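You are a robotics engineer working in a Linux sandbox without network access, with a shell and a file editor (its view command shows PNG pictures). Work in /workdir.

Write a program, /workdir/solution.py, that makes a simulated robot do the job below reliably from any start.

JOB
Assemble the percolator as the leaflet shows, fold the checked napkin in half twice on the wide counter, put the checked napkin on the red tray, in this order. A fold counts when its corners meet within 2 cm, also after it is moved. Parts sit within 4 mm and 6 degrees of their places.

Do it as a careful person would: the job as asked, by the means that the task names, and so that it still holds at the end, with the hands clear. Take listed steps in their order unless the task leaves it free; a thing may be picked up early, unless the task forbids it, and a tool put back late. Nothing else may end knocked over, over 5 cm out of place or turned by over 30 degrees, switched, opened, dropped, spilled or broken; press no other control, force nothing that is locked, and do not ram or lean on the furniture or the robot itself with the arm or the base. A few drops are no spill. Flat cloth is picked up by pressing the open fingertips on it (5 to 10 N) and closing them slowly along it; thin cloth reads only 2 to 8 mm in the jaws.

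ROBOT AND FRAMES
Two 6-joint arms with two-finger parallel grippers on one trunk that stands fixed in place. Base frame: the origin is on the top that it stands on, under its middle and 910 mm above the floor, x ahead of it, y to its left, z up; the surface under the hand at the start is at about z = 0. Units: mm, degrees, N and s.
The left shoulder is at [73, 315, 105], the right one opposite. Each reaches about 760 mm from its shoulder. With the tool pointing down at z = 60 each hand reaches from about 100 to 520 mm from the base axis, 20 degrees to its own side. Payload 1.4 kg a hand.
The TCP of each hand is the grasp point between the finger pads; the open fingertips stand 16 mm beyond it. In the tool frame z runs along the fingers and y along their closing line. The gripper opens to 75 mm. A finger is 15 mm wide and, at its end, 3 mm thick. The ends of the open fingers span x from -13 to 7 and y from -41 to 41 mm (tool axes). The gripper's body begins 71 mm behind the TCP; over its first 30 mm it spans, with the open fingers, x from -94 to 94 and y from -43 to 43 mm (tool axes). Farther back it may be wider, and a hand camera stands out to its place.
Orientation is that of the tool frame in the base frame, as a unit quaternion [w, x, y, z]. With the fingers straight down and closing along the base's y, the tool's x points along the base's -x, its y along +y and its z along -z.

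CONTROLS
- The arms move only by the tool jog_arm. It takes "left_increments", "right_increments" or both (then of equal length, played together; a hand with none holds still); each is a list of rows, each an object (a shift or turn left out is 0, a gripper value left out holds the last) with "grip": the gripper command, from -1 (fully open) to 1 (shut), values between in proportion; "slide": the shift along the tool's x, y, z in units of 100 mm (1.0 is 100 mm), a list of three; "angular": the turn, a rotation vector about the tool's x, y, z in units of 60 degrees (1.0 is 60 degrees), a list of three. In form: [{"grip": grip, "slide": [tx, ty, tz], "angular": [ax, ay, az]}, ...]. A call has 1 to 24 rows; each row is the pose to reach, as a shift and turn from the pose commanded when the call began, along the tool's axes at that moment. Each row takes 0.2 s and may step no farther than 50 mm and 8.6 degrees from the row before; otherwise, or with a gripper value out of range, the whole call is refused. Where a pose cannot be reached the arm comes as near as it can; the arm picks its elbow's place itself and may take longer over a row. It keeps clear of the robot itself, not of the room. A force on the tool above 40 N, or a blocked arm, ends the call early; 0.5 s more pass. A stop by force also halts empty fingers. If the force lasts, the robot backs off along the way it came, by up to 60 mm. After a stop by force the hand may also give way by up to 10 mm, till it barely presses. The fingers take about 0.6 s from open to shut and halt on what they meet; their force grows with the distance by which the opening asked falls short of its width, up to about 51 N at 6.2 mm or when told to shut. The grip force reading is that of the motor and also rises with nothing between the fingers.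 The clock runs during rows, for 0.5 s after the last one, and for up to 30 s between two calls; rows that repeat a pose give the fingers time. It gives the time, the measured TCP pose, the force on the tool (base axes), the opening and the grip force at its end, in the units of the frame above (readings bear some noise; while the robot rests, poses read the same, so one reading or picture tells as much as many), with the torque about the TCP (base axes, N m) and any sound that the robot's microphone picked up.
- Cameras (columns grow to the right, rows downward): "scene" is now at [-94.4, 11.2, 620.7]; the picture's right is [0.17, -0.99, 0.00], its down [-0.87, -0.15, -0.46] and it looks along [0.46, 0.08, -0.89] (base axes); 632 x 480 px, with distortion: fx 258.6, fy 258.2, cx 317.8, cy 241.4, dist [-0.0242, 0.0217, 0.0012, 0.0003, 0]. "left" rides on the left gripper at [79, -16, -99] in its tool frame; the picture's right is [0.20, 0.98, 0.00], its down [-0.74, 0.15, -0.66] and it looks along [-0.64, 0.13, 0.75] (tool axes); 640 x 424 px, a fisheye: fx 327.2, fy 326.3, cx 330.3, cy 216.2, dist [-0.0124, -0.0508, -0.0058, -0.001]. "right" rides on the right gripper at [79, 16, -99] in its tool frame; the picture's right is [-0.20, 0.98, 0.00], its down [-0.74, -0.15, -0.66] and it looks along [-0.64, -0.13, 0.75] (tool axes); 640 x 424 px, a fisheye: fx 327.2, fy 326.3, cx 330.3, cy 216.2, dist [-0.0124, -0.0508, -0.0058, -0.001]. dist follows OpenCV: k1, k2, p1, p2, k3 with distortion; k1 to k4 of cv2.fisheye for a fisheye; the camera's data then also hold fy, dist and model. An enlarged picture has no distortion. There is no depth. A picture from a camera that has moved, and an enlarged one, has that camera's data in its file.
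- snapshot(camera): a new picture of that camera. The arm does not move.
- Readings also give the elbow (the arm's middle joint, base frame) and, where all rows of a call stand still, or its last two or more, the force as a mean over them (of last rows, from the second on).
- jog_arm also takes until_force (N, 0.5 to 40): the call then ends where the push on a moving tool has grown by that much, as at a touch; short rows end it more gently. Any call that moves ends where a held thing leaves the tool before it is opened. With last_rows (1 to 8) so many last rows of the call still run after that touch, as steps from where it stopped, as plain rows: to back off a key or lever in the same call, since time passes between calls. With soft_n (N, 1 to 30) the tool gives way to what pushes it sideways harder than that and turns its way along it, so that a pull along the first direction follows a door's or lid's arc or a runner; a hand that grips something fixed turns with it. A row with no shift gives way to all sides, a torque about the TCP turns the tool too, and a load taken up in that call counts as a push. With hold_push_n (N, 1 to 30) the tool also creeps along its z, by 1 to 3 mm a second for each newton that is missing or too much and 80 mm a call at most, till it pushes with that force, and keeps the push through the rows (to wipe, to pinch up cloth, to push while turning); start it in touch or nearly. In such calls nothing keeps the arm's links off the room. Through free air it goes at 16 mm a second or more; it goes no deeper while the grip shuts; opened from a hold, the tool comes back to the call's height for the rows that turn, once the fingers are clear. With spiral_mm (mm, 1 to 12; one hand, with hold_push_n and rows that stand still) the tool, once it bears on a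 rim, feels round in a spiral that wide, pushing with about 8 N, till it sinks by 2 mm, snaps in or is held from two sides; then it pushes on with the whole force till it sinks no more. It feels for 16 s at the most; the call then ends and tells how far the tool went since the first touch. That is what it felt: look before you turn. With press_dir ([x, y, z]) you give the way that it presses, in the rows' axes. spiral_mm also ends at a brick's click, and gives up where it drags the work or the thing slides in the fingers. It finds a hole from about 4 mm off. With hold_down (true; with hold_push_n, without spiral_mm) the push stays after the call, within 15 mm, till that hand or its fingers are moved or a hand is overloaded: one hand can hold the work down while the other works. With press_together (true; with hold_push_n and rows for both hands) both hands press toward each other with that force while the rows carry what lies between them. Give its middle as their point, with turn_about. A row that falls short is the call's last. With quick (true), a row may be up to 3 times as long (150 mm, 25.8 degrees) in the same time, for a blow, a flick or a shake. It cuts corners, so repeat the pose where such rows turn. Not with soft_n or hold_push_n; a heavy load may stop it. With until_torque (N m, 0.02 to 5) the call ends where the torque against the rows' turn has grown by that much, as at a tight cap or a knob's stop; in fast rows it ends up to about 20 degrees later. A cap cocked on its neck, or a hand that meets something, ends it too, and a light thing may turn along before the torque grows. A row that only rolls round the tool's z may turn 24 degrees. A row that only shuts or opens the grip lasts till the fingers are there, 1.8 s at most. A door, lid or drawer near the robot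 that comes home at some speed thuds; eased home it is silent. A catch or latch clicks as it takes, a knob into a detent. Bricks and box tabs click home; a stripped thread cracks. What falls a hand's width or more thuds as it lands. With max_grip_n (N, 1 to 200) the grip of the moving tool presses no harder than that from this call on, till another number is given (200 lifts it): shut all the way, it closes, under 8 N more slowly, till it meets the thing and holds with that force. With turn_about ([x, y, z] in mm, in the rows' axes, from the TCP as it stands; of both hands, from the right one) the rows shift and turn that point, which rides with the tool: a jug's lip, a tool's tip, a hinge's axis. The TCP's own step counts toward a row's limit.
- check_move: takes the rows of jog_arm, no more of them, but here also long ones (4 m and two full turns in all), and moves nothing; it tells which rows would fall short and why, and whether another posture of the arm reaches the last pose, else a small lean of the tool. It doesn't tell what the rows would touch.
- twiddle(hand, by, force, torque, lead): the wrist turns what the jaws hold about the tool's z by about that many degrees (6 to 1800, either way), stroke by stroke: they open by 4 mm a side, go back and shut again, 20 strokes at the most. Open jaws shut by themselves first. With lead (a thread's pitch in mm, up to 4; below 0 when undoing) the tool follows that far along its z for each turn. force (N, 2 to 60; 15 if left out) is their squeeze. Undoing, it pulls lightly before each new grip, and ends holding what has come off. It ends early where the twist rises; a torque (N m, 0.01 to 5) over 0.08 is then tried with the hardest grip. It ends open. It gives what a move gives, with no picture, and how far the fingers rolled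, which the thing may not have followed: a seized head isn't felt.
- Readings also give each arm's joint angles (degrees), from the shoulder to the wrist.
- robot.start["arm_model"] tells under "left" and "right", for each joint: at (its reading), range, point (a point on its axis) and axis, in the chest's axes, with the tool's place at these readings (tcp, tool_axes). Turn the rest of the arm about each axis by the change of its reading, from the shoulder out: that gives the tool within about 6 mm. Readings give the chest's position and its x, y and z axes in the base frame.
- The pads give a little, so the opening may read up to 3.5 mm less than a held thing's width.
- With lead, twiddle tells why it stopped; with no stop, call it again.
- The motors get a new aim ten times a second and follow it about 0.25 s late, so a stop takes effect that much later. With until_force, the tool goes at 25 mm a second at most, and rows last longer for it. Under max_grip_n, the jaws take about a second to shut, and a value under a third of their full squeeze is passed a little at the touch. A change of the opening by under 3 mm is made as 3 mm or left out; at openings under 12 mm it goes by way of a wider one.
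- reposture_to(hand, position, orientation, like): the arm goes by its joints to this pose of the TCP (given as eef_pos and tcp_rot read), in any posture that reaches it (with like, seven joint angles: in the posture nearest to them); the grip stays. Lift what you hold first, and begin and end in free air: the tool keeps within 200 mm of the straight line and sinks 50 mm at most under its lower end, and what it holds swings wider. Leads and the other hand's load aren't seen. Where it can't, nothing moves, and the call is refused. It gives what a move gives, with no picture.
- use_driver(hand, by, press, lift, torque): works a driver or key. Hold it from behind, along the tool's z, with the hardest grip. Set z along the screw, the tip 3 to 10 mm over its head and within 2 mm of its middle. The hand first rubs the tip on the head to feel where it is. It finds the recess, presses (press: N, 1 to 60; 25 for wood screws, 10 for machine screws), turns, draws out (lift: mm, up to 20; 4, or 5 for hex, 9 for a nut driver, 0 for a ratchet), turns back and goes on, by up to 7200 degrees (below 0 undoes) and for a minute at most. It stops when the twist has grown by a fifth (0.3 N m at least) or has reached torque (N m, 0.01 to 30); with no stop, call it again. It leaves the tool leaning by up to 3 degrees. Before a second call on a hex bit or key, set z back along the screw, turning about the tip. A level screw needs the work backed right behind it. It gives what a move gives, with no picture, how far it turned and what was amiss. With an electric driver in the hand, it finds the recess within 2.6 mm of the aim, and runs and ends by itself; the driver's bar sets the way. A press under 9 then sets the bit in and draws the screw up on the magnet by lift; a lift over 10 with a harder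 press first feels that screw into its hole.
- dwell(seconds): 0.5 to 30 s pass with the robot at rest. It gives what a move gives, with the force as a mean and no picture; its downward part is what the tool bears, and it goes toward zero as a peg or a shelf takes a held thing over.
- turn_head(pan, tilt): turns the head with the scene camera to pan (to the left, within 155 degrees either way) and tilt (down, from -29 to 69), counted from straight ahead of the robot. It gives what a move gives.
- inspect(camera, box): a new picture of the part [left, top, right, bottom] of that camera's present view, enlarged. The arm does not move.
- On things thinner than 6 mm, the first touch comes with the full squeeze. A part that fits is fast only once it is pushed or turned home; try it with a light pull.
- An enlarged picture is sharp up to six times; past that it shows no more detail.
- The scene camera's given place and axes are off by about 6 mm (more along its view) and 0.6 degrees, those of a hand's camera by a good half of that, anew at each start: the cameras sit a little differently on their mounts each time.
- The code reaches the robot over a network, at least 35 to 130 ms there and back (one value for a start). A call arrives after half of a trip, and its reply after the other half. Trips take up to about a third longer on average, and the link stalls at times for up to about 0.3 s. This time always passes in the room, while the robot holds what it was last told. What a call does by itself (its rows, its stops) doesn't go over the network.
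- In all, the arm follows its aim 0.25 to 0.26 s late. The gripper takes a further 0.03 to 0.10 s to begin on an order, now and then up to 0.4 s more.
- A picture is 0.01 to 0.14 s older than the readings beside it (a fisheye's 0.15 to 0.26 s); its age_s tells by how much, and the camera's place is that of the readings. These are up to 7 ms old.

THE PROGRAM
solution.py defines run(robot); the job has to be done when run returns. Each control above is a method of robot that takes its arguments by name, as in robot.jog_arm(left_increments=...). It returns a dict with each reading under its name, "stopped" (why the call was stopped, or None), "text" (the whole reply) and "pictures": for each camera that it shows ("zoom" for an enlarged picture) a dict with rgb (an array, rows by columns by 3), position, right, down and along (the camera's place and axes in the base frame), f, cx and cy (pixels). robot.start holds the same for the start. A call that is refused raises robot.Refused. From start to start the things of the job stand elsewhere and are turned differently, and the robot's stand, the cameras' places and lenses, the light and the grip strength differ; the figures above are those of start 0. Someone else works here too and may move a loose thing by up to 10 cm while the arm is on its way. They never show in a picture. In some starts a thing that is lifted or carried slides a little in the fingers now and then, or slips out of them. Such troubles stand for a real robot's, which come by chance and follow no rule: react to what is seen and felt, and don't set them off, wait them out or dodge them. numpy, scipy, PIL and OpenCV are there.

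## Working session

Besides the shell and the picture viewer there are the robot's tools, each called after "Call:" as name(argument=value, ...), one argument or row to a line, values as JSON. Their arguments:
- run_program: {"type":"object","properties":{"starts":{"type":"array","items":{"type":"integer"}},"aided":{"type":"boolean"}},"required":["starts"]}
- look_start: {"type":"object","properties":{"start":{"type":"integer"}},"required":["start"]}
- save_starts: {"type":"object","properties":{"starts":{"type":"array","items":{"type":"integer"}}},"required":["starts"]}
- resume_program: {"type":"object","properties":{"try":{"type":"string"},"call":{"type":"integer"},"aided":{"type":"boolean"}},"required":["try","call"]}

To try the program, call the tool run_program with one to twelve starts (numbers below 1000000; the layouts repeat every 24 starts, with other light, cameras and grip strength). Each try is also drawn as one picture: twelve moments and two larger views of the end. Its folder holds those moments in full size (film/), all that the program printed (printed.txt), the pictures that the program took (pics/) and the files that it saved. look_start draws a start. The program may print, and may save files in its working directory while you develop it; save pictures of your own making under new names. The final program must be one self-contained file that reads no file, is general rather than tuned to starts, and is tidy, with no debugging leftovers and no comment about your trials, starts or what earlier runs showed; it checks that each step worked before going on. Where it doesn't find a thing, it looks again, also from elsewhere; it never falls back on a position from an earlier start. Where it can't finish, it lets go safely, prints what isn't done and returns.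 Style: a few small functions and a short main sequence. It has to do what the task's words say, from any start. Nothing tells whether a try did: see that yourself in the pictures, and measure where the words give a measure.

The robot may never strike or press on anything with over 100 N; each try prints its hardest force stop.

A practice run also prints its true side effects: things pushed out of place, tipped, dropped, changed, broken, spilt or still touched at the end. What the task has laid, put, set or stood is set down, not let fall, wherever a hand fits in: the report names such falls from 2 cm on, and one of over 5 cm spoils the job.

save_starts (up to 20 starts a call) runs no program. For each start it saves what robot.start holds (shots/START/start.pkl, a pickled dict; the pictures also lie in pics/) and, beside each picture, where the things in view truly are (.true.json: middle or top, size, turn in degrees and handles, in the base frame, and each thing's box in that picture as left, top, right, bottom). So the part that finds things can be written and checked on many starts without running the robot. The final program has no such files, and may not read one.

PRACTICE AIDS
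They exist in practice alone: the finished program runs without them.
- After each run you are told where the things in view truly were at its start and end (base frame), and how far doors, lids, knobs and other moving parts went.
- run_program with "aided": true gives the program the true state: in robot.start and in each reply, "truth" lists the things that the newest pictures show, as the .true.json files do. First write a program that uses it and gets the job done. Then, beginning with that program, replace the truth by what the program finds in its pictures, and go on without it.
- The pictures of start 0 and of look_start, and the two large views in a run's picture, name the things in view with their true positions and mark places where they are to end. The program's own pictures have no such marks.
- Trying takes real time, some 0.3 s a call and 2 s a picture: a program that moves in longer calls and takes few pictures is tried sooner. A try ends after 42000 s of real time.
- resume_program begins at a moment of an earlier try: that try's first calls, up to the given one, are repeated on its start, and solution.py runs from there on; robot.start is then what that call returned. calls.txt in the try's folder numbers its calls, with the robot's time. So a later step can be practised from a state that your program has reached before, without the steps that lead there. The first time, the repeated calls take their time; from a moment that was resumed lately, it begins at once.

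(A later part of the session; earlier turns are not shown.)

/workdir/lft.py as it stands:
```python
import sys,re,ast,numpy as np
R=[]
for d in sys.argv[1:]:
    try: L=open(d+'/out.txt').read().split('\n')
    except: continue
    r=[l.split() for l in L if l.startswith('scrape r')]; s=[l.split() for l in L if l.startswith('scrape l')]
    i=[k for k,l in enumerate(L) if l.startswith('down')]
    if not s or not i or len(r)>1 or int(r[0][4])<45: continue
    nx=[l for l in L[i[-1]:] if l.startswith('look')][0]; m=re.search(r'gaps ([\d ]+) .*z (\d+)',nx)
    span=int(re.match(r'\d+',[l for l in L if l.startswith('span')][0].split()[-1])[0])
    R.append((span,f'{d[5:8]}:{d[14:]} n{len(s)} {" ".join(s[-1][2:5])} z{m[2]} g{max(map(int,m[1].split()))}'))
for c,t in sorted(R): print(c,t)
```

```bash
cd /workdir && cat dev/src/f_folding.py
```

```text
# ---------------------------------------------------------------- handling the napkin

PRESS = 9  # the force of the fingertips on the cloth
LEVEL = -1  # the tilt at which both fingers bear about alike once they press
RIDGE = 50  # the opening with which the middle of the napkin is pinched
BEYOND = {'left': 1.5, 'right': -0.5}  # how far past the middle that is; the lower layer's corner is to stay uncovered
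LANDING = 275  # x of the fingertips when they have laid a fold down
ON_CLOTH = lattice(range(-30, 11, 5), [LEVEL], [0])
IN_AIR = lattice(range(-30, 51, 5), range(-10, 61, 10), [0])
AT_CORNER = {'left': lattice((25, 35), [-8.2], (40, 50)), 'right': lattice([0], [-6.6], [-31])}
BITE, SCRAPE = {'left': 38, 'right': 46}, {'left': 10, 'right': 10}  # the opening and the force with which a corner is scraped up
FEED = {'left': 1.5, 'right': 1.5}
ASIDE = {'left': 6, 'right': -3.5}  # how far left of the corner that begins, as a leaning hand creeps to the right
DRAG = {'left': 3, 'right': 7}  # how far the open hand goes at least before it shuts
LYING = np.array([172, 159])  # how long the lying half looks on its right and left side when the corners will meet
LIFT = 130  # how high the corners are held while the crease forms
SIDE = 343  # of the open napkin
AMPLE = 22  # room for a hand


def slanted(arm, p, forward, lean, tilt, swing):
    """The pose with the tips at p that closes along `forward` turned by the swing, tilts that way and leans inward."""
    yaw = heading(forward) + swing
    return tilted(tips_at(p, yaw - 90 * arm.sign, lean), towards(yaw), tilt)


def upper_side(T):
    """The way from the lower finger of a tilted hand to the upper one."""
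    return T[:3, 1] * np.sign(T[2, 1])


def plan_hands(points, forward, wishes, stances, posts):
    """For both hands, the stances (lean, tilt, skew) nearest to the wished ones that leave them room; and that room."""
    rooms, bodies, costs = [], [], []
    for arm, p in points.items():
        room, body = zip(*(arm.clearance(slanted(arm, p, forward, *stance), posts) for stance in stances))
        rooms.append(np.array(room))
        bodies.append(np.array(body))
        costs.append(np.sum(((stances - wishes[arm]) / [20, 15, 12]) ** 2, 1) + 0.5 * np.maximum(15 - rooms[-1], 0))
    a, b = bodies[0][:, None, :, None], bodies[1][:, None]
    apart = np.min(norm(a[..., :3] - b[..., :3]) - a[..., 3] - b[..., 3], (2, 3))
    i, j = np.unravel_index(np.argmin(costs[0][:, None] + costs[1] + 0.5 * np.maximum(30 - apart, 0)), apart.shape)
    return dict(zip(points, stances[[i, j]])), min(rooms[0][i], rooms[1][j], apart[i, j])


def roomiest(arm, poses, posts):
    """The room that the hand has in the best of the poses, earlier ones preferred, and the index of that one."""
    best = (-np.inf, 0)
    for i, T in enumerate(poses):
        if best[0] < AMPLE - i:
            best = max(best, (min(arm.clearance(T, posts)[0], AMPLE) - i, i))
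    return best


def motion(centre, move, angle):
    """A level motion that turns things about the centre and shifts them."""
    return rigid(about_z(angle), centre + move) @ rigid(p=-centre)


def oblong_room(poses, half, posts):
    """The room between the posts and an oblong with these half sides at the poses (x, y, heading)."""
    room = np.inf
    for place, radius, _ in posts:
        d = (place[0] - poses[..., 0] + 1j * (place[1] - poses[..., 1])) * np.exp(-1j * np.radians(poses[..., 2]))
        dx, dy = np.abs(d.real) - half[0], np.abs(d.imag) - half[1]
        room = np.minimum(room, np.hypot(np.maximum(dx, 0), np.maximum(dy, 0)) + np.minimum(np.maximum(dx, dy), 0) - radius)
    return room


class Napkin:
    """Where the napkin lies, and the ways of sliding it."""

    def __init__(self, rig):
        self.rig = rig
        self.posts = self.seen = self.rim = self.corners = None

    def look(self, near=None):
        """Find the napkin, on the counter's right part or near a given place."""
        self.seen = overview(self.rig, COUNTER if near is None else plane(near - 200, near + 200, 1, 2))
        self.rim = silhouette(self.seen)
        self.corners = corners_of(self.seen, self.rim)
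        self.C = report(self)  # dbg
        if near is not None and norm(self.middle - near) > 70:
            self.look(self.middle)

    def survey(self, near=None):
        """Begin a step with the hands clear, and with a new look at the napkin and at what stands round it."""
        self.rig.withdraw()
        self.look(near)
        self.posts, self.rig.on_cloth = obstacles(self.rig), True

    @property
    def folds(self):
        """How often the napkin is folded, by its size."""
        errors = np.abs(np.sort(self.sides) - SIDE / np.array([[1, 1], [2, 1], [2, 2]])).max(1)
        if errors.min() > 55:
            raise Trouble('the napkin does not lie flat and square')
        return errors.argmin()

    @property
    def middle(self):
        return self.corners.mean(0)

    @property
    def forward(self):
        near_left, near_right, far_right, far_left = self.corners
        return unit(far_left - near_left + far_right - near_right)

    @property
    def sides(self):
        """The napkin's lengths away from the robot and across."""
        edges = norm(self.corners - np.roll(self.corners, 1, 0))
        return np.array([edges[::2].mean(), edges[1::2].mean()])

    @property
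    def barriers(self):
        """The posts that the lying napkin can run into."""
        bases = [(arm.base + [0, y, 0], 50 - abs(y) / 4, 0) for arm in self.rig.arms for y in (-65, 0, 65)]
        return self.posts[:1] + self.posts[-3:] + bases

    def edge(self, p, way):
        """The point where the napkin ends, going that way from p."""
        offsets = self.rim - p
        reach = offsets[np.abs(offsets @ np.cross(way, UP)) < 25] @ way
        return p + way * np.median(reach[reach > 0])

    def check(self, arms, sigma):
        if not all(calibrate(arm, self.seen, sigma) for arm in arms):
            raise Trouble('the napkin is not where it was seen')

    def approach(self, arm, p, yaws, motions, width, force):
        """Press the open fingers on the cloth at p, in the pose that leaves the hand most room during the motions."""
        rig, poses = self.rig, [tips_at(p, yaw, lean) for yaw in yaws for lean in (0, -15, 15, -30, 30)]
        rooms = [min(arm.clearance(M @ T, self.posts)[0] for M in [np.eye(4), rigid(p=UP * 30), *motions]) for T in poses]
        best = np.argmax(np.minimum(rooms, 20) - [60 * T[2, 2] - 0.02 * arm.solve(T)[1] for T in poses])
        say('  approach', arm.side, p[:2], yaws[best // 5], best % 5, rooms[best])  # dbg
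        if rooms[best] < -10:
            raise Trouble('there is no room for the hand')
        rig.go({arm: arm.swing(arm.raised(poses[best], 210))}, width=width)
        rig.go({arm: arm.raised(poses[best], 110)})
        self.check([arm], 3)
        rig.go({arm: arm.raised(poses[best], 55)}, step=25)
        rig.settle({arm: shift(poses[best], UP * 22)}, 2, step=25)
        rig.touch(arm, p[2] + 1, force, 10)

    def slide(self, arm, p, motions, yaws=np.arange(0, 360, 15)):
        """Press on the cloth at p and take it through the motions; its layers keep their places on each other."""
        self.approach(arm, p, yaws, motions[::-3], 75, PRESS)
        arm.log = []  # dbg
        first = arm.pose
        for M in [*motions, motions[-1]]:
            self.rig.level([arm], PRESS)
            step = motion(arm.tip, (apply(M @ first, TIP) - arm.tip) * FLAT, np.degrees(gap(arm.pose, M @ first)[5]))
            self.rig.go({arm: step @ arm.pose}, 12, 5, hold_push_n=PRESS, press_dir=downward(arm), hold_down=True)
        say('  slid', (gap(first, arm.pose) * [1, 1, 1, 57, 57, 57])[[0, 1, 5]].round(), len(arm.log))  # dbg
        self.rig.go({arm: shift(arm.pose, UP * 45)}, step=15)
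        self.rig.rise(arm, 200)

    def arrange(self, half, hands, places, cost):
        """Slide the napkin to a place (x, y, heading) of low cost where each hand has room in one of its poses on it."""
        def worth(place):
            T = rigid(about_z(place[2]), place * FLAT)
            room = min(oblong_room(place, half, self.barriers) + 20, AMPLE)
            for arm, poses in hands.items():
                room = min(room, roomiest(arm, T @ poses, self.posts)[0]) if room > -20 else room
            return room - cost(place)

        goal = max(places, key=worth)
        for margin in (8, 12, 16, 24, 32):
            length, width = self.sides
            now = at_height(self.middle, heading(self.forward) + 90 * (length < 0.75 * width))
            say('arr', *now.round().astype(int), round(worth(now)), '>', *goal.astype(int), round(worth(goal)))  # dbg
            if worth(now) > worth(goal) - margin:
                return
            change = goal - now + UP * 5 * np.clip((goal - now)[2] / 3, -1, 1)
            motions = [motion(self.middle, step * FLAT, step[2]) for step in np.linspace(0, change, int(norm(change) / 11) + 3)[1:]]
            self.slide(self.rig.right, self.middle, motions, now[2] + (np.arange(0, 360, 30) if half[0] == half[1] else np.array([90, 270, 290])))
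            self.look()
        raise Trouble('the napkin does not slide to where there is room')


class Folding:
    """Folds the napkin by pinching it up along its middle with both hands and laying it down doubled."""

    def __init__(self, napkin):
        self.rig, self.napkin = napkin.rig, napkin

    def grips(self):
        """The points near the middle of the left and right edge at which the hands pinch."""
        napkin = self.napkin
        near_left, near_right, far_right, far_left = napkin.corners
        across = unit(2 * unit(near_left - near_right + far_left - far_right) + np.cross(UP, napkin.forward))
        return {arm: napkin.edge(napkin.middle + napkin.forward * BEYOND[arm.side], across * arm.sign) - across * arm.sign * 16 for arm in self.rig.arms}

    def route(self, grips, forward, stances, steps):
        """The hands' poses at each step (ahead, height, tilt) from the grip points, each planned from the one before."""
        paths = {arm: [] for arm in grips}
        for ahead, height, tilts in steps:
            points = {arm: p + forward * ahead + UP * height for arm, p in grips.items()}
            wishes = {arm: (stances[arm][0], tilt, 0) for arm, tilt in zip(grips, np.broadcast_to(tilts, 2))}
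            stances, room = plan_hands(points, forward, wishes, IN_AIR, self.napkin.posts)
            if room < 8: say('  tight', ahead, height, *stances.values(), room)  # dbg
            for arm in grips:
                paths[arm].append(slanted(arm, points[arm], forward, *stances[arm]))
        return paths

    def descend(self, grips, stances):
        """Bring the open hands just over the grip points, checking on the way that they see the napkin where it was."""
        rig, forward = self.rig, self.napkin.forward
        paths = self.route(grips, forward, stances, [(0, 80, 0), (0, 130, 0), (0, 240, 30)])
        low = {arm: slanted(arm, grips[arm], forward, *stances[arm]) for arm in grips}
        rig.go({arm: arm.swing(path[2]) for arm, path in paths.items()}, width=75)
        rig.go({arm: path[1] for arm, path in paths.items()})
        for arm in grips:
            if not arm.mount.any():
                arm.find_mount()
        self.napkin.check(grips, 0.5)
        rig.go({arm: [paths[arm][0], shift(low[arm], UP * 30)] for arm in grips}, step=25, width=RIDGE)
        self.napkin.check(grips, 0.5)
        rig.settle({arm: shift(T, UP * 10) for arm, T in low.items()}, 1.2, step=25)

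    def pinch(self):
        """Press the fingertips on the cloth, gather a ridge between them, shut them on it, and raise it."""
        rig, arms = self.rig, self.rig.arms
        span, parted = rig.left.tip - rig.right.tip, 0
        gathered(self.napkin, 0)  # dbg
        for arm in arms:
            arm.log = []  # dbg
            rig.touch(arm, 0, PRESS, 8, hold_down=True)
        for width in (RIDGE - 10, RIDGE - 20):
            rig.level(arms, PRESS)
            gathered(self.napkin, 1)  # dbg
            crept = np.clip(norm(span) - norm(rig.left.tip - rig.right.tip), 0, 10)  # the soft wrists give as they press
            parted += crept
            apart = {arm: inv(arm.pose) @ shift(arm.pose, unit(span) * arm.sign * crept) for arm in arms}
            rig.jog({arm: [jog_row(apart[arm], width + more) for more in (10, 5, 0, 0)] for arm in arms},
                    hold_push_n=PRESS, press_dir=downward(*arms), hold_down=True)
        gathered(self.napkin, 1)  # dbg
        for arm in arms:
            rig.push(arm, 1, 10)
        while not rig.jog(dict.fromkeys(arms, [jog_row(np.eye(4), 0)] * 3)):
            pass
        gathered(self.napkin, 1); say('pinch', *[arm.width for arm in arms])  # dbg
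        rig.go({arm: shift(arm.pose, UP * 45 + unit(span) * arm.sign * (3 - parted)) for arm in arms}, step=15)
        gathered(self.napkin, 2)  # dbg
        if min(arm.width for arm in arms) < 1:
            raise Trouble('the fingers catch no cloth')

    def touch_down(self):
        """Feel for the lying cloth, as the hands' heights are not known well where they lay it down."""
        for arm in self.rig.arms:
            self.rig.touch(arm, 3, 2, 6)

    def let_go(self, forward, stances):
        """Raise the upper fingers of the tilted hands off the cloth, and draw the lower ones out from under it."""
        rig = self.rig
        opened = {arm: shift(arm.pose, 18 * upper_side(arm.pose)) for arm in rig.arms}
        rig.go(opened, step=8, width=38)
        close(rig.right, 'e')  # dbg
        clear = {arm: apply(T, TIP) - 25 * unit(T[:3, 2] * FLAT) for arm, T in opened.items()}
        rig.go(self.route(clear, forward, stances, [(0, 10, 45), (-10, 30, 45), (20, 145, 45)]), step=15)

    def landing(self):
        """The place between the pot and the microwave where a fold is laid down."""
        pot, (wall, radius, _) = self.napkin.posts[0][0], self.napkin.posts[-1]
        return np.array([LANDING, min((pot[1] - 44 + wall[1] + radius) / 2, -150), 0])

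    def first_fold(self):
        """Pinch the napkin up along its middle till both halves hang, and lay it down doubled."""
        rig, napkin, hang = self.rig, self.napkin, SIDE / 2 - 10
        now = at_height(napkin.middle, heading(napkin.forward))
        hands = {arm: [slanted(arm, about_z(-now[2]) @ (p - napkin.middle), towards(0), lean, LEVEL, 0) for lean in (-10, 0, -25, 10)]
                 for arm, p in self.grips().items()}
        napkin.arrange((175, 175), hands, now + lattice(range(-150, 1, 15), range(-120, 61, 15), [0]),
                       lambda place: 0.06 * norm(place - now))
        keep(rig)  # dbg
        grips, forward = self.grips(), napkin.forward
        stances, room = plan_hands(grips, forward, dict.fromkeys(grips, (0, LEVEL, 0)), ON_CLOTH, napkin.posts)
        say('stances', *stances.values(), room)  # dbg
        self.descend(grips, stances)
        self.pinch()
        grips = {arm: p + np.cross(UP, forward) * arm.sign * 4 for arm, p in grips.items()}
        rig.go(self.route(grips, forward, stances, [(0, 70, 0), (0, 110, 10), (0, hang + 20, 30)]), step=15)
        half = norm(np.subtract(*grips.values())) / 2
        hang_log(rig, 'h')  # dbg
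        ends = {arm: self.landing() + [0, arm.sign * half, 0] for arm in grips}
        steps = [(hang + 45, hang + 20, 40), (hang + 25, hang, 40), (hang - 20, hang - 20, 40), (hang - 60, hang - 52, 40), (10, 20, 45), (0, 13, 45)]
        paths = self.route(ends, towards(0), stances, steps)
        rig.go({arm: path[0] for arm, path in paths.items()}, step=15)
        hang_log(rig, 'i')  # dbg
        rig.go({arm: path[1:] for arm, path in paths.items()}, step=15)
        hang_log(rig, 'j')  # dbg
        self.touch_down()
        rig.settle({arm: shift(path[-1], [0, -4 * arm.sign, 0]) for arm, path in paths.items()}, 2.5, step=10)
        hang_log(rig, 'k'); say('hang', *LOG); LOG.clear()  # dbg
        self.let_go(towards(0), stances)

    def second_fold(self):
        """Turn the doubled napkin lengthwise, take its far corners, draw it out a little, and lay them on the near ones."""
        rig, napkin, arms = self.rig, self.napkin, self.rig.arms[::-1]
        hands = {arm: [slanted(arm, [160, arm.sign * 75, 0], towards(0), *stance) for stance in AT_CORNER[arm.side]] for arm in arms}
        napkin.arrange((175, 88), hands, lattice((280, 295, 310), range(-260, -110, 10), (0, 8, 16, 24)),
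                       lambda place: norm((place - self.landing() - [20, 25, 0]) * [0.3, 0.05, 0.4]))
        keep(rig)  # dbg
        corners = [Corner(napkin, arm, place) for arm, place in zip(arms, napkin.corners[2:])]
        grips = {corner.arm: corner.take() for corner in corners}
        rel(napkin, 'held', rig.right.tip, rig.left.tip); keep(rig, 'held', napkin.corners, napkin.C, napkin.posts, FIRST, list(grips.values()))  # dbg
        Flip(self, grips, corners[0].inset).run()

    def fold(self, number):
        """Make the first or the second fold, unless it is there already, and check it."""
        self.napkin.survey()
        if self.napkin.folds < number:
            (self.first_fold, self.second_fold)[self.napkin.folds]()
            self.napkin.look()
        if self.napkin.folds < number:
            raise Trouble('the fold has not formed')


class Flip:
    """Turns the far half over by its held corners. Where the crease forms decides whether the corners meet."""

    def __init__(self, folding, grips, inset):
        self.folding, self.rig, self.grips, self.inset = folding, folding.rig, grips, inset
        self.forward, self.stances = folding.napkin.forward, dict.fromkeys(grips, (30, 0, 0))
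        self.corner = folding.napkin.corners[1] + self.forward * 130  # the loose corner of the lying half
        self.span = self.skew = None  # between the hands, and of their line to the lying half
        self.slack = np.array([-2.0, 3.0])  # by how much the right and the left hand keep inside the usual arc

    def look(self, within):
        """Follow the lying half by its near corners, and tell where the crease's ends are if they show."""
        middle = self.corner + about_z(45) @ self.forward * 120
        view = self.rig.scene(middle[0] + np.array([-150, 130]), middle[1] + np.array([-150, 150]))
        seen = layers(view, plane(middle - 180, middle + 180, 1, 1))
        rim, ways = silhouette(seen, 0.03), [about_z(angle) @ self.forward for angle in (-145, 135, -40, 40)]
        corner, other, *crease = (p if stands_free(seen, p := outermost(rim, way), way) else p * np.nan for way in ways)
        if norm(corner - self.corner) < within:
            self.corner = corner
        if abs(norm(other - corner) - 165) < 12:
            self.forward = towards(heading(other - corner) - 93)
        warp(self, view, crease, self.excess(crease))  # dbg
        return crease

    def excess(self, crease):
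        """How much too long the lying half is on the right and on the left; a hidden end is taken to be like the other."""
        sides = crease - self.corner
        excess = sides @ (unit(sides[0]) if np.isfinite(sides).all() else self.forward) - LYING
        known = np.abs(excess) < 45
        return np.where(known, excess, excess[known].sum())

    def follow(self, within):
        """Look, and keep to the line on which the cloth trails, as a pull to the side would turn the lying half."""
        self.look(within)
        offset = self.rig.right.tip - self.corner
        self.skew = offset @ np.cross(UP, self.forward) / (offset @ self.forward) - self.inset / 135
        return offset @ self.forward

    def lead(self, steps):
        """Take the held corners through the steps (ahead of the lying corner, height, tilt)."""
        left, paths = np.cross(UP, self.forward), {arm: [] for arm in self.grips}
        for step in steps:
            inward = unit(self.forward * (SIDE / 2 - step[0]) - UP * (step[1] - 15))
            ends = self.corner + left * (self.inset + self.skew * step[0]) + [0 * UP, left * self.span + UP * 8] + np.outer(self.slack, inward)
            for arm, path in self.folding.route(dict(zip(paths, ends)), self.forward, self.stances, [step]).items():
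                paths[arm] += path
        self.rig.go(paths, step=12)
        self.rig.settle({arm: path[-1] for arm, path in paths.items()}, 3, step=12)

    def taut_span(self):
        """Part the hands till the cloth between them tugs at the resting one."""
        left, right = self.rig.arms
        way = unit(left.tip - right.tip)
        for step in range(14):
            rest = right.tip
            self.rig.go({left: shift(left.pose, way * 5)})
            LOG.append(f'{(left.tip - right.tip) @ way:.0f}' + f'+{(right.tip - rest) @ way:.1f}' * int(abs((right.tip - rest) @ way) > 0.25))  # dbg
            if step and (right.tip - rest) @ way > 0.7:
                break
        return norm(left.tip - right.tip)

    def draw_out(self):
        """Drag the napkin forward by its raised end, and tell how far the hands are then ahead of the other end."""
        closer = {arm: p - np.cross(UP, self.forward) * (arm.sign * 6 + 14) for arm, p in self.grips.items()}
        self.rig.go(self.folding.route(closer, self.forward, self.stances, [(5, 60, 20), (30, 100, 30), (75, LIFT - 4, 40)]), step=12)
        self.span = self.taut_span() - 11
        say('span', *LOG[:1], *LOG[-3:]); LOG.clear()  # dbg
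        return np.clip(self.follow(100), 225, 255)

    def turn_over(self):
        self.lead([(160, LIFT, 30)])
        self.follow(50)
        self.lead([(113, 99, 30), (73, 65, 40)])
        with suppress(Trouble):
            self.corner = corner_seen(self.rig.right, self.corner, about_z(-145) @ self.forward, 25)
        self.lead([(39, 34, 40), (17, 15, (20, 40))])
        return self.excess(self.look(25))

    def let_go(self):
        """One hand after the other opens a little and combs its corner out."""
        rig = self.rig
        for arm in rig.arms:
            rig.go({arm: shift(arm.pose, 9 * upper_side(arm.pose))}, step=4, width=20)
            points = {other: other.tip + np.cross(UP, self.forward) * other.sign * 28 for other in rig.arms}
            rig.go({arm: self.folding.route(points, self.forward, self.stances, [(-35, 0, 30), (-38, 35, 30)])[arm]}, step=10)
            where(rig, self.forward, 'p', arm)  # dbg
        rig.go(self.folding.route({arm: arm.tip for arm in rig.arms}, self.forward, self.stances, [(30, 120, 45)]), step=15)

    def run(self):
        ahead = self.draw_out()
        for attempt in range(3):
            excess = self.turn_over()
            if attempt == 2 or max(abs(excess[0]), abs(excess[1] - excess[0]) / 2) < 16:
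                break
            self.lead([(75, 65, 30), (160, LIFT - 10, 30)])
            self.slack = self.slack - np.clip(excess * 0.3, -6, 6)
            self.lead([(230, LIFT - 10, 30), (ahead + 10 + self.slack[0], LIFT, 40)])
        self.lead([(16, 15, 40)])
        rig = self.rig; hand(rig.right, 'd'); hand(rig.left, 'd'); say('lay', *LOG); rel(self.folding.napkin, 'down', rig.right.tip); keep(rig, 'down', self.forward)  # dbg
        self.let_go()


class Corner:
    """A far corner of the doubled napkin, and the hand that takes it."""

    def __init__(self, napkin, arm, place):
        self.rig, self.napkin, self.arm, self.place = napkin.rig, napkin, arm, place
        self.bite, stances = BITE[arm.side], AT_CORNER[arm.side]
        room, best = roomiest(arm, [slanted(arm, place - napkin.forward * 12, napkin.forward, *stance) for stance in stances], napkin.posts)
        if room < 0:
            raise Trouble('there is no room for the hand')
        self.stance = stances[best]
        self.out = about_z(self.stance[2]) @ napkin.forward
        self.inset = None  # how far in from the napkin's side the right hand holds it

    def pose(self, distance, z):
        """The hand's pose at the height z, with the open outer finger that far beyond the corner."""
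        p = self.place + self.out * (distance - self.bite / 2) + np.cross(UP, self.out) * ASIDE[self.arm.side]
        return self.arm.raised(slanted(self.arm, p, self.napkin.forward, *self.stance), z)

    @property
    def slope(self):
        """The tilt that the hand really has; it nears zero as the inner finger comes down on the cloth."""
        closing = self.arm.pose[:3, 1]
        return np.degrees(np.arcsin(closing[2] * np.sign(closing @ self.out)))

    def locate(self):
        """Find the counter's height and the corner's place from close by."""
        rig, arm = self.rig, self.arm
        above = self.pose(15, 45)
        rig.go({arm: shift(above, -15 * above[:3, 0] * FLAT)}, step=10, width=self.bite)
        self.place = corner_seen(arm, self.place, self.out, 50)
        rig.settle({arm: self.pose(15, 18)}, 3, step=15)
        rig.touch(arm, 0, 4, 8)
        with suppress(Trouble):
            self.place = corner_seen(arm, self.place, self.out, 40)
        if rig.robot.truth and arm is rig.right: FIRST.setdefault('map', (self.place - nap(rig)[0][0]) * FLAT)  # dbg
        rig.go({arm: shift(arm.pose, UP * 25)}, step=10)
        return self.place

    def drag(self, distances, widths):
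        arm = self.arm
        rows = [jog_row(inv(arm.pose) @ shift(arm.pose, -self.out * d), width) for d, width in zip(distances, widths)]
        self.rig.jog({arm: rows}, hold_push_n=SCRAPE[arm.side], press_dir=downward(arm), hold_down=True)

    def scrape(self):
        """Sweep the corner into the jaws. The soft wrist, bent by the drag, keeps the outer finger under both layers."""
        rig, arm = self.rig, self.arm
        rig.settle({arm: self.pose(5, 8)}, step=10)
        rig.push(arm, SCRAPE[arm.side], 6, hold_down=True)
        start = arm.tip
        self.log = [round((start - self.place) @ self.out + self.bite / 2), round((start - self.place) @ np.cross(UP, self.out))]; note = lambda: self.log.append((round(10 * self.slope), round((start - arm.tip) @ self.out), round((arm.tip - self.place) @ np.cross(UP, self.out))))  # dbg
        for _ in range(10):
            if (start - arm.tip) @ self.out < (DRAG[arm.side] if self.slope > -3.7 else 14):
                self.drag((3, 6, 9), [None] * 3)
        note(); close(arm, 'a' if arm is rig.right else 'A')  # dbg
        self.drag(np.arange(1, 7) * FEED[arm.side], self.bite - np.arange(1, 7) * 4)
        note(); close(arm, 'b' if arm is rig.right else 'B')  # dbg
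        rig.jaws(arm, 0, 0)

    def depth(self, seen):
        """How far in from the side the lifted corner is held; the cloth's edge then falls back less beside the jaws."""
        ahead, aside = np.moveaxis((seen.grid - self.arm.tip) @ np.c_[self.out, np.cross(UP, self.out) * self.arm.sign], -1, 0)
        near, far = (np.mean(seen.counter[(np.abs(ahead) < 50) & (np.abs(aside - y) < 9)]) for y in (-2, 50))
        return np.clip(26 - 63 * (far - near), -4, 22)

    def is_held(self):
        """Lift the corner and look whether a layer has stayed behind."""
        rig, arm = self.rig, self.arm
        rig.go({arm: shift(arm.pose, UP * 35 + self.out * 20)}, step=10)
        rig.go({arm: self.pose(-35, 50)}, step=10)
        seen = layers(arm.look(), plane(arm.tip - 110, arm.tip + 110, 1, 1))
        cleared = (self.place - outermost(silhouette(seen, 0.015), self.out)) @ self.out
        self.inset = self.depth(seen)
        say('scrape', arm.side[0], str(self.log).replace(' ', ''), arm.width, round(cleared), f'in{self.inset:.0f}' * (arm is rig.right), ints(in_tool(self.napkin)) * (arm is rig.right)); close(arm, 'c' if arm is rig.right else 'C')  # dbg
        return arm.width > 1.3 and cleared > (23 if arm is rig.left else 32)

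    def take(self):
        """Get hold of the corner with all its layers, lean the hand out of the other's way, and tell where it is."""
        rig, arm = self.rig, self.arm
        rig.go({arm: arm.swing(self.pose(15, 220))}, width=self.bite)
        rig.go({arm: self.pose(15, 120)})
        calibrate(arm, self.napkin.seen, 2)
        home = self.locate()
        for _ in range(5):
            self.scrape()
            if self.is_held():
                self.place, self.stance = home, (30, 0, self.stance[2] / 2)
                rig.go({arm: self.pose(self.bite / 2 - 40, 20)}, step=10)
                return home - self.out * 40
            rig.go({arm: self.pose(-11, 8)}, step=8)
            self.stance = self.stance * [1, 0, 1] + [0, max(self.stance[1], -6.5), 0]
            self.locate()
        raise Trouble('the fingers do not catch the corner')
```

```bash
cd /workdir && cat dev/m_k41.py; cat runs/175_start144/out.txt | cut -c1-220; echo; python3 lft.py runs/175_start* 2>&1 | cut -c1-200
```

```text
def run(robot):
    global LID
    n = start_no()
    if n % 2: FEED['left'] = -2
    else: FEED['left'] = 0; BITE['left'] = 33
    if robot.start['t'] > 1: rig = resume(robot); napkin = Napkin(rig)
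    else: rig, napkin = setup(robot)
    LID = POT
    rig.on_cloth = True; F = Folding(napkin)
    try:
        attempt(F.fold, 1, tries=3); attempt(F.fold, 2, tries=1); pic(napkin, 'z')
        keep(rig)
    except Trouble as t: say('FAILED', t)
mount left [0.9 1.3 2.5] 0.06
look [ 422. -208.] 2 [343. 341.] gaps z 3 # 13
look [ 422. -208.] 2 [343. 342.] gaps z 3 # 16
arr 422 -208 2 2 > 347 -222 1 15
approach right [ 422.2 -207.8] 91.78 0 62.00
touch right 6.49
slid [-75. -15. 0.] 30
look [ 343. -227.] 2 [341. 340.] gaps z 4 # 67
arr 343 -227 2 15 > 347 -222 1 15
stances [ 0. -1. 0.] [-25. -1. 0.] 21.73
mount right [-2.4 2.2 -3.9] 0.17
touch left 4.30
touch right 1.85
pinch 2.20 1.90
gath l e2.7 t-0.7 -0,-2,-1/-1 5,-1,-5/-2 12,1,-10/-5 26,1,-19/-5 30,2,-21/-3 asym -1
gath r e-0.4 t-0.8 2,4,2/4 10,6,-1/6 18,10,-3/9 29,9,-13/10 26,1,-24/9 asym -1
touch left 0.35
touch right -1.12
hang h315:28,21,1,-4 i321:29,21,7,1 j311:31,26,-2,-7 k311:31,25,-3,-7
look [ 344. -194.] 3 [164. 346.] gaps 6 5 [[-1,-5],[-2,-6]] z 17 # 118
look [ 344. -194.] 3 [164. 346.] gaps 6 5 [[-1,-5],[-2,-6]] z 17 # 119
arr 344 -194 93 -42 > 295 -180 0 21
approach right [ 343.7 -194.2] 383.39 0 62.00
touch right 1.14
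slid [-45. 16. -99.] 36
look [ 297. -175.] 1 [341. 167.] gaps 6 5 [[-5,2],[-6,1]] z 17 # 180
arr 297 -175 1 21 > 295 -180 0 21
touch right 2.15
scrape r [5,-3,(-24,13,-2),(-21,23,-2)] 2.60 54 in6 [[-10,-3,8],[-8,-3,12]]
touch left -0.18
NOTE stopped in row 5 (left hand): the held thing left the tool; the commanded pose is now the measured one []
scrape l [5,6,(-32,4,5),(-49,18,-5)] 1.00 -3
touch left 0.64
scrape l [4,5,(-31,3,4),(-66,28,-14)] 0.00 22
touch left 0.33
scrape l [5,6,(-27,3,6),(-60,23,-11)] 2.10 20
touch left 0.85
NOTE None ['left hand out of reach, approached as far as the arm can: row 6 (row 6: joint 3 at its end (1 is at the shoulder); short by 0.0 mm and 0.0 degrees)']
scrape l [5,8,(-33,4,8),(-48,10,-4)] 2.10 12
touch left -0.94
scrape l [3,7,(-35,3,7),(-69,18,-11)] 2.20 13
touch left 0.33
TROUBLE fold the fingers do not catch the corner
FAILED the fingers do not catch the corner

107 175:153 n2 [5,7,(-35,19,-2),(-61,24,-8)] 1.70 31 z27 g21
110 175:146 n5 [5,6,(-30,5,3),(-57,19,-15)] 2.00 45 z48 g19
111 175:145 n1 [0,4,(-33,4,3),(-71,22,-7)] 2.10 42 z34 g18
112 175:150 n3 [5,6,(-36,5,6),(-53,19,-20)] 1.80 39 z23 g12
114 175:149 n1 [3,7,(-34,9,6),(-72,22,-7)] 1.80 24 z33 g19
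122 175:152 n2 [3,7,(-36,9,3),(-74,35,-19)] 1.60 33 z30 g13
133 175:155 n1 [4,4,(-27,4,3),(-65,17,-6)] 1.80 42 z25 g19
135 175:154 n1 [4,6,(-35,3,4),(-67,29,-14)] 1.90 42 z31 g19
141 175:147 n2 [4,7,(-23,9,3),(-51,16,-3)] 1.40 40 z20 g24
148 175:151 n2 [5,5,(-18,5,3),(-44,14,-7)] 1.50 30 z21 g15
150 175:148 n1 [4,6,(-26,7,4),(-74,39,-16)] 1.80 39 z28 g20
```

```bash
cd /workdir && python3 reg2.py 174,175 2>&1 | cut -c1-220; cat reg2.py | head -60
```

```text
174:162 1 1 h3 dN-2 a15 b5 e-14,-19 a0 240 sp119 [-27,8,19] > [-14,-2,4] [-12,-6,8] [-6,-2,12]
174:166 1 1 h-2 dN-9 a27 b6 e6,13 a0 271 sp178 [-27,4,21] > [-15,3,14] [-11,8,23] [-14,-3,13]
175:154 1 1 h-1 dN-15 a25 b17 e3,3 a0 229 sp135 [-25,10,15] > [-11,4,11] [-14,9,7] [-4,-3,15]
174:157 1 1 h-4 dN-14 a25 b-7 e14,12 a0 225 sp121 [-24,-11,16] > [-10,-13,2] [-11,-14,9] [-3,-3,14]
174:159 1 1 h-2 dN-21 a34 b12 e-2,10 a0 239 sp147 [-31,0,31] > [-18,-3,4] [-3,0,1] [-10,-2,-4]
175:153 1 1 h-1 dN-17 a25 b4 e2,3 a0 238 sp107 [-28,-5,20] > [-10,-15,10] [-8,-12,12] [-4,-2,13]
174:158 1 1 h4 dN-15 a28 b4 e4,12 a0 234 sp122 [-20,5,20] > [-5,-2,2] [-5,-3,9] [-6,-3,10]
174:163 1 1 h7 dN-5 a17 b5 e-4,-15 a0 227 sp119 [-19,5,19] > [-3,-17,6] [-5,-4,11] [-6,-3,14]
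174:156 1 1 h6 dN-11 a28 b5 e2,-2 a0 238 sp119 [-17,10,19] > [-5,-3,7] [-1,-3,10] [-9,-4,12]
175:155 1 1 h-1 dN-4 a21 b12 e3,2 a0 235 sp133 [-17,15,19] > [-3,6,3] [-3,6,12] [-7,-3,14]
174:164 2 2 h3 dN0 a23 b7 e-7,-17 a0 227 sp117 [-20,8,28] > [-4,2,18] [0,3,11] [-5,-3,-1]
175:150 1 1 h3 dN-4 a17 b14 e-5,-12 a0 238 sp112 [-18,13,22] > [-2,-1,3] [-1,0,9] [-7,-5,10]
174:165 1 1 h2 dN-4 a20 b9 e0,-4 a0 230 sp130 [-15,16,20] > [-2,5,3] [1,7,10] [-11,-3,14]
174:160 1 1 h2 dN-13 a21 b10 e3,-5 a0 233 sp129 [-14,-4,31] > [-3,-5,1] [6,-8,0] [-3,-3,-5]
175:146 1 1 h-6 dN-2 a12 b-1 e-8,-8 a0 215 sp110 [-15,0,20] > [5,0,12] [0,-3,17] [-6,-5,13]
175:152 1 1 h-1 dN-14 a19 b15 e0,-9 a0 240 sp122 [-15,7,28] > [-2,5,3] [8,-2,1] [-5,-4,-2]
175:145 1 1 h2 dN-1 a13 b9 e-7,-25 a0 236 sp111 [-15,8,19] > [3,-6,11] [4,-5,9] [-7,-4,14]
175:149 1 1 h-3 dN-2 a15 b12 e-9,-10 a0 227 sp114 [-16,8,19] > [4,-1,3] [3,0,12] [-7,-3,13]
175:151 1 1 h2 dN-4 a22 b10 e0,2 a0 225 sp148 [-12,-8,26] > [0,-2,3] [9,-6,3] [1,-2,-4]
174:161 1 1 h3 dN-3 a19 b10 e-1,-1 a0 232 sp144 [-11,11,19] > [6,3,10] [7,4,9] [-9,-3,13]
174:167 1 1 h5 dN-2 a14 b5 e-11,-15 a0 232 sp108 [-9,-5,32] > [2,-14,0] [12,-17,-1] [3,-1,-5]
175:148 1 1 h2 dN-18 a30 b11 e4,0 a0 241 sp150 [-12,9,21] > [7,8,4] [7,5,9] [-6,3,12]
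175:147 1 1 h4 dN-1 a18 b12 e-2,-12 a0 240 sp141 [-8,8,19] > [6,3,3] [12,2,8] [-5,-3,11]
import sys,re,ast,glob,numpy as np
rows=[]
for d in sorted(sum((glob.glob(f'runs/{r}_start*') for r in sys.argv[1].split(',')),[])):
    try: L=open(d+'/out.txt').read().split('\n')
    except: continue
    i=[k for k,l in enumerate(L) if l.startswith('down')]
    if not i: continue
    i=i[-1]; C=np.array(ast.literal_eval(L[i].split()[1])); lay=L[i-1].split()[1:]
    P=[l for l in L[i:] if l.startswith('p ')][:2]
    if len(P)<2: continue
    p=[[ast.literal_eval(x) for x in l.split()[1:4]] for l in P]
    num=lambda s:[float(x) for x in re.findall(r'[-+]?\d+',s)]
    f,m,e=num(lay[0]),num(lay[-2]),num(lay[-1])
    span=num([l for l in L if l.startswith('span')][-1].split()[-1].split('+')[0])[0]
    sr=[l for l in L if l.startswith('scrape r')]; tool=ast.literal_eval(sr[-1].split()[-1])
    if len(e)<6: continue
    rows.append(dict(n=d[5:].replace('_start',':'),tries=len(lay)//2,h=e[0],dN=e[1]-m[1],a=e[2],b=e[3],e0=e[4],e1=e[5],sk=f[3],a0=f[2],span=span,pre=(C[:2]-C[3]),mid=p[0],post=p[1],tool=tool,nr=len(sr),N1=(C[2]-C[3])[:2]))
if __name__=='__main__':
    for r in sorted(rows,key=lambda r:r['post'][0][0]+r['post'][1][0]):
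        s=lambda v:str(np.array(v).astype(int).tolist()).replace(' ','')
        print(r['n'],r['nr'],r['tries'],'h%d dN%d a%d b%d e%d,%d a0 %d sp%d'%tuple(r[k] for k in 'h dN a b e0 e1 a0 span'.split()),s(r['pre'][1]),'>',s(r['post'][0]),s(r['post'][1]),s(r['tool'][1]))
```

```bash
cd /workdir && cat dev/m_lib.py
```

```text
def nap(rig):
    t = [t for t in rig.robot.truth if t['name'] == 'checked napkin']
    return (np.array(t[0]['own_corners']), {k: v for k, v in t[0].items() if k not in ('name', 'own_corners', 'box')}) if t else (None, None)
def start_no(): return int(os.getcwd().split('start')[-1].split('_')[0])
def variant(): return start_no() // 24
def shot(rig, tag, full=False):
    v = rig.scene((110, 600), (-460, 60)); C, t = nap(rig)
    if tag != 'x': cv2.imwrite(f's{rig.robot.n:03d}_{tag}.jpg', cv2.resize(v.rgb[..., ::-1].astype(np.uint8), (632, 480)))
    if C is not None and tag == 'look': say(tag, str(C.astype(int).tolist()).replace(' ', ''), norm(C - np.roll(C, -1, 0)).round(), norm(C[:2] - C[2:]).round(), 'z', t['top_z'], '#', rig.robot.n)
    return v
def hand(arm, tag):
    cv2.imwrite(f's{arm.rig.robot.n:03d}_{tag}.jpg', arm.look().rgb[..., ::-1].astype(np.uint8))
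def keep(rig, *more):
    pickle.dump(([(a.offsets, a.bias, a.mount, a.cov) for a in rig.arms], dict(rig.robot.start)), open(f'/workdir/dev/cal_{start_no()}.pkl', 'wb'))
    if more: pickle.dump(more[1:], open(f'/workdir/dev/{more[0]}_{start_no()}.pkl', 'wb'))
    pickle.dump(([(a.offsets, a.bias, a.mount, a.cov) for a in rig.arms], more), open(f'/workdir/dev/st/{start_no()}_{rig.robot.t:.1f}.pkl', 'wb'))
def resume(robot):
    cal, start = pickle.load(open(f'/workdir/dev/cal_{start_no()}.pkl', 'rb')); log = Log(robot); now = log.start; log.start = start; rig = Rig(log)
    import glob; fs = glob.glob(f'/workdir/dev/st/{start_no()}_*.pkl'); off = lambda f: abs(float(f[:-4].split('_')[-1]) - now['t'])
    if fs and off(min(fs, key=off)) < 1.5: cal, rig.more = pickle.load(open(min(fs, key=off), 'rb')); say('resumed with stored state')
    for a, c in zip(rig.arms, cal): a.offsets, a.bias, a.mount, a.cov = c; a.update(now)
    return rig
def close(arm, tag):
    v = arm.look(apply(arm.pose, lattice((-30, 50), (-60, 60), (-10, 20)))); cv2.imwrite(f's{arm.rig.robot.n:03d}_{tag}.jpg', cv2.resize(v.rgb[..., ::-1].astype(np.uint8), (632, 480)))
def run_no(): return int(os.path.basename(os.getcwd().split('_start')[0]))
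def report(N):
    C, t = nap(N.rig)
    if C is None: say('look', N.middle[:2].round(), N.sides.round(), '#', N.rig.robot.n); return
    D = norm(C[:, None] - C); f = N.forward; rel = (C - C.mean(0)) @ np.c_[f, np.cross(UP, f)]
    say('look', N.middle[:2].round(), round(heading(f)), N.sides.round(), 'gaps', *[round(d) for d in D[np.triu_indices(4, 1)] if d < 200], str(rel.round().astype(int).tolist()).replace(' ', '') if D.max() < 200 else str(np.round((C[np.argsort(C[:, 2])[::-1]][[0]] * 0 + C[[2, 3] if D[1, 2] < 200 else [1, 3]] - C[[1, 0] if D[1, 2] < 200 else [0, 2]]) @ np.c_[f, np.cross(UP, f)]).astype(int).tolist()).replace(' ', '') * int(np.sort(D[0])[1] < 200), 'z', round(t['top_z']), '#', N.rig.robot.n)
    return C
def setup(robot):
    global LID
    rig = Rig(Log(robot)); warm_up(rig); napkin = Napkin(rig); napkin.look()
    LID, keepit = POT, LID; napkin.posts = obstacles(rig); LID = keepit
    return rig, napkin
def quiet(f, *a):
    QUIET[0] = 1
    try: return f(*a)
    finally: QUIET[0] = 0
def tent(N):
    rig = N.rig; [hand(a, 't') for a in rig.arms]; C = nap(rig)[0]
    if C is None or N.C is None: return
    second = N.sides[1] < 250; pairs = [(rig.right, 3, 2), (rig.right, 0, 1)] if second else [(rig.right, 1, 2), (rig.left, 0, 3)]
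    say('tent', *[f'{norm(C[j] - a.tip):.0f}-{norm(C[i] - a.tip):.0f}' for a, i, j in pairs], 'z', *[round(a.tip[2]) for a in rig.arms], '#', rig.robot.n)
def laid(N):
    rig = N.rig; close(rig.right, 'q'); C = nap(rig)[0]
    if C is not None and N.sides[1] < 250: say('laid', C.mean(0)[:2].round(), str((C - C.mean(0))[:, :2].round().astype(int).tolist()).replace(' ', ''), *[a.tip.round() for a in rig.arms])
def hung(N):
    rig = N.rig
    if N.sides[1] > 250: return
    hand(rig.right, 'h'); C = nap(rig)[0]
    if C is not None: say('hung', str((C - rig.right.tip).round().astype(int).tolist()).replace(' ', ''), round(rig.left.tip[2]))
def posts(rig):
    global LID
    if start_no() in (3, 29, 42): return obstacles(rig)
    LID, keepit = POT, LID; p = obstacles(rig); LID = keepit; return p

def rel(N, tag, *pts):
    rig = N.rig; C = nap(rig)[0]
    if C is None or N.C is None: return
    f = N.forward; M = np.c_[-f, np.cross(UP, f), UP]
    say(tag, str(((C[[0, 3, 1, 2]] - N.C[0]) @ M).round().astype(int).tolist()).replace(' ', ''), *[((p - N.corners[2]) @ M).round().astype(int) for p in pts], '#', rig.robot.n)
FIRST = {}
def lengths(N, lying, f):
    rig = N.rig; m = np.mean(list(lying.values()), 0) + f * 85; v = rig.scene(m[0] + np.array([-130, 130]), m[1] + np.array([-150, 150]))
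    cv2.imwrite(f's{rig.robot.n:03d}_l.jpg', cv2.resize(v.rgb[..., ::-1].astype(np.uint8), (632, 480)))
    N.rim = silhouette(layers(v, plane(m - 150, m + 150, 1, 1))); left = np.cross(UP, f)
    say('len', *[round((N.edge(m + left * a.sign * 50, f) - p) @ f) for a, p in lying.items()], round((N.edge(m, f) - N.edge(m, -f)) @ f))
LOG = []

def ints(v): return str(np.round(v).astype(int).tolist()).replace(' ', '')
def mapped(N): return nap(N.rig)[0] + FIRST['map']
def in_tool(N):
    FIRST['tool'] = apply(inv(N.rig.right.pose), mapped(N)[[0, 3]]); return FIRST['tool']
def track(N, p):
    rig = N.rig
    for arm in rig.arms:
        v = arm.look(); im = np.ascontiguousarray(v.rgb[..., ::-1].astype(np.uint8))
        cv2.circle(im, tuple(int(u) for u in v.pixels(p)), 4, (0, 0, 255), -1)
        cv2.imwrite(f's{rig.robot.n:03d}_{arm.side[0].upper()}.jpg', im)
    if rig.robot.truth:
        C = mapped(N); say('trk', ints(rig.right.tip), 'D', ints(apply(inv(rig.right.pose), C[0])), 'N', ints(C[2][:2]), 'err', ints((p - C[2])[:2]))
def lengths(N, p):
    rig = N.rig; f = N.forward; left = np.cross(UP, f); m = p + f * 85 + left * 80; v = rig.scene(m[0] + np.array([-130, 130]), m[1] + np.array([-150, 150]))
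    cv2.imwrite(f's{rig.robot.n:03d}_l.jpg', cv2.resize(v.rgb[..., ::-1].astype(np.uint8), (632, 480)))
    rim = silhouette(layers(v, plane(m - 150, m + 150, 1, 1)), 0.1) - p
    say('len', *[round(max(rim[np.abs(rim @ left - y) < 22] @ f, default=0)) for y in (22, 80, 140)])

def warp(F, v, crease, ex):
    f = F.forward; l = np.cross(UP, f); N = F.corner; u = np.arange(230, -30, -1.); w = np.arange(215, -45, -1.); arm = F.rig.right
    im = np.ascontiguousarray(np.nan_to_num(v.top_down(N + u[:, None, None] * f + w[None, :, None] * l + UP * 2))[..., ::-1].astype(np.uint8))
    for p in (N, *[c for c in crease if np.isfinite(c).all()]): cv2.circle(im, (int(215 - (p - N) @ l), int(230 - (p - N) @ f)), 3, (0, 0, 255), -1)
    t = f'{heading(f) - heading(F.folding.napkin.forward):+.0f}@{N[0]:.0f}:{(arm.tip - N) @ f:.0f},{(arm.tip - N) @ l:.0f}' + (f'={ex[0]:.0f},{ex[1]:.0f}' if arm.tip[2] < 40 else ''); cv2.putText(im, t, (2, 250), 0, .55, (255, 255, 255), 1)
    LOG.append(t)
    cv2.imwrite(f's{F.rig.robot.n:03d}_{"R" if arm.tip[2] < 40 else "L"}.jpg', im)
def pic(napkin, tag): m = napkin.middle; cv2.imwrite(f's999_{tag}.jpg', cv2.resize(napkin.rig.scene(m[0] + np.array([-130, 130]), m[1] + np.array([-150, 150])).rgb[..., ::-1].astype(np.uint8), (632, 480)))
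def where(rig, f, tag, arm=None):
    if len(tag) == 1: hand(arm or rig.right, tag)
    else: rig.right.look()
    C = nap(rig)[0]
    if C is None: return
    M = np.c_[-f, np.cross(UP, f), UP]; R = (C[[0, 3, 1]] - C[2]) @ M; FIRST.setdefault('N', C[2])
    say(' ', tag, ints(R[0]), ints(R[1]), ints(R[2, :2]), 'N', ints(((C[2] - FIRST['N']) @ M)[:2]))
def gathered(N, stage):
    rig = N.rig; f = N.forward; [hand(a, 'u') for a in rig.arms[:1]]; C = nap(rig)[0]
    if C is None or N.C is None: return
    if stage == 0: FIRST['g'] = []
    FIRST['g'].append((C, [a.tip for a in rig.arms], [np.degrees(np.arcsin(a.pose[2, 1] * np.sign(a.pose[:3, 1] @ f))) for a in rig.arms]))
    if stage == 2:
        G = FIRST['g']; C0, t0, _ = G[0]; l = np.cross(UP, f)
        for k, a in enumerate(rig.arms):
            ids = sorted(np.argsort(-a.sign * (C0 @ l))[:2], key=lambda i: C0[i] @ f); mid = N.corners[[0, 3] if k == 0 else [1, 2]].mean(0)
            say('gath', a.side[0], f'e{(t0[k] - mid) @ f:.1f} t{G[0][2][k]:.1f}', *[f'{(C[ids[0]] - C0[ids[0]]) @ f:.0f},{(t[k] - t0[k]) @ f:.0f},{(C[ids[1]] - C0[ids[1]]) @ f:.0f}/{(t[k] - t0[k]) @ l * a.sign:.0f}' for C, t, s in G[1:]], 'asym', round((C[ids] - C0[ids]).sum(0) @ f - 2 * (a.tip - mid) @ f))
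def hang_log(rig, tag):
    hand(rig.left, tag); C = nap(rig)[0]
    if C is None: return
    l = unit((rig.left.tip - rig.right.tip) * FLAT)
    LOG.append(f'{tag}{norm(rig.left.tip - rig.right.tip):.0f}:' + ','.join(f'{(C[i] - a.tip) @ l:.0f}' for i, a in ((0, rig.left), (3, rig.left), (1, rig.right), (2, rig.right))))
```

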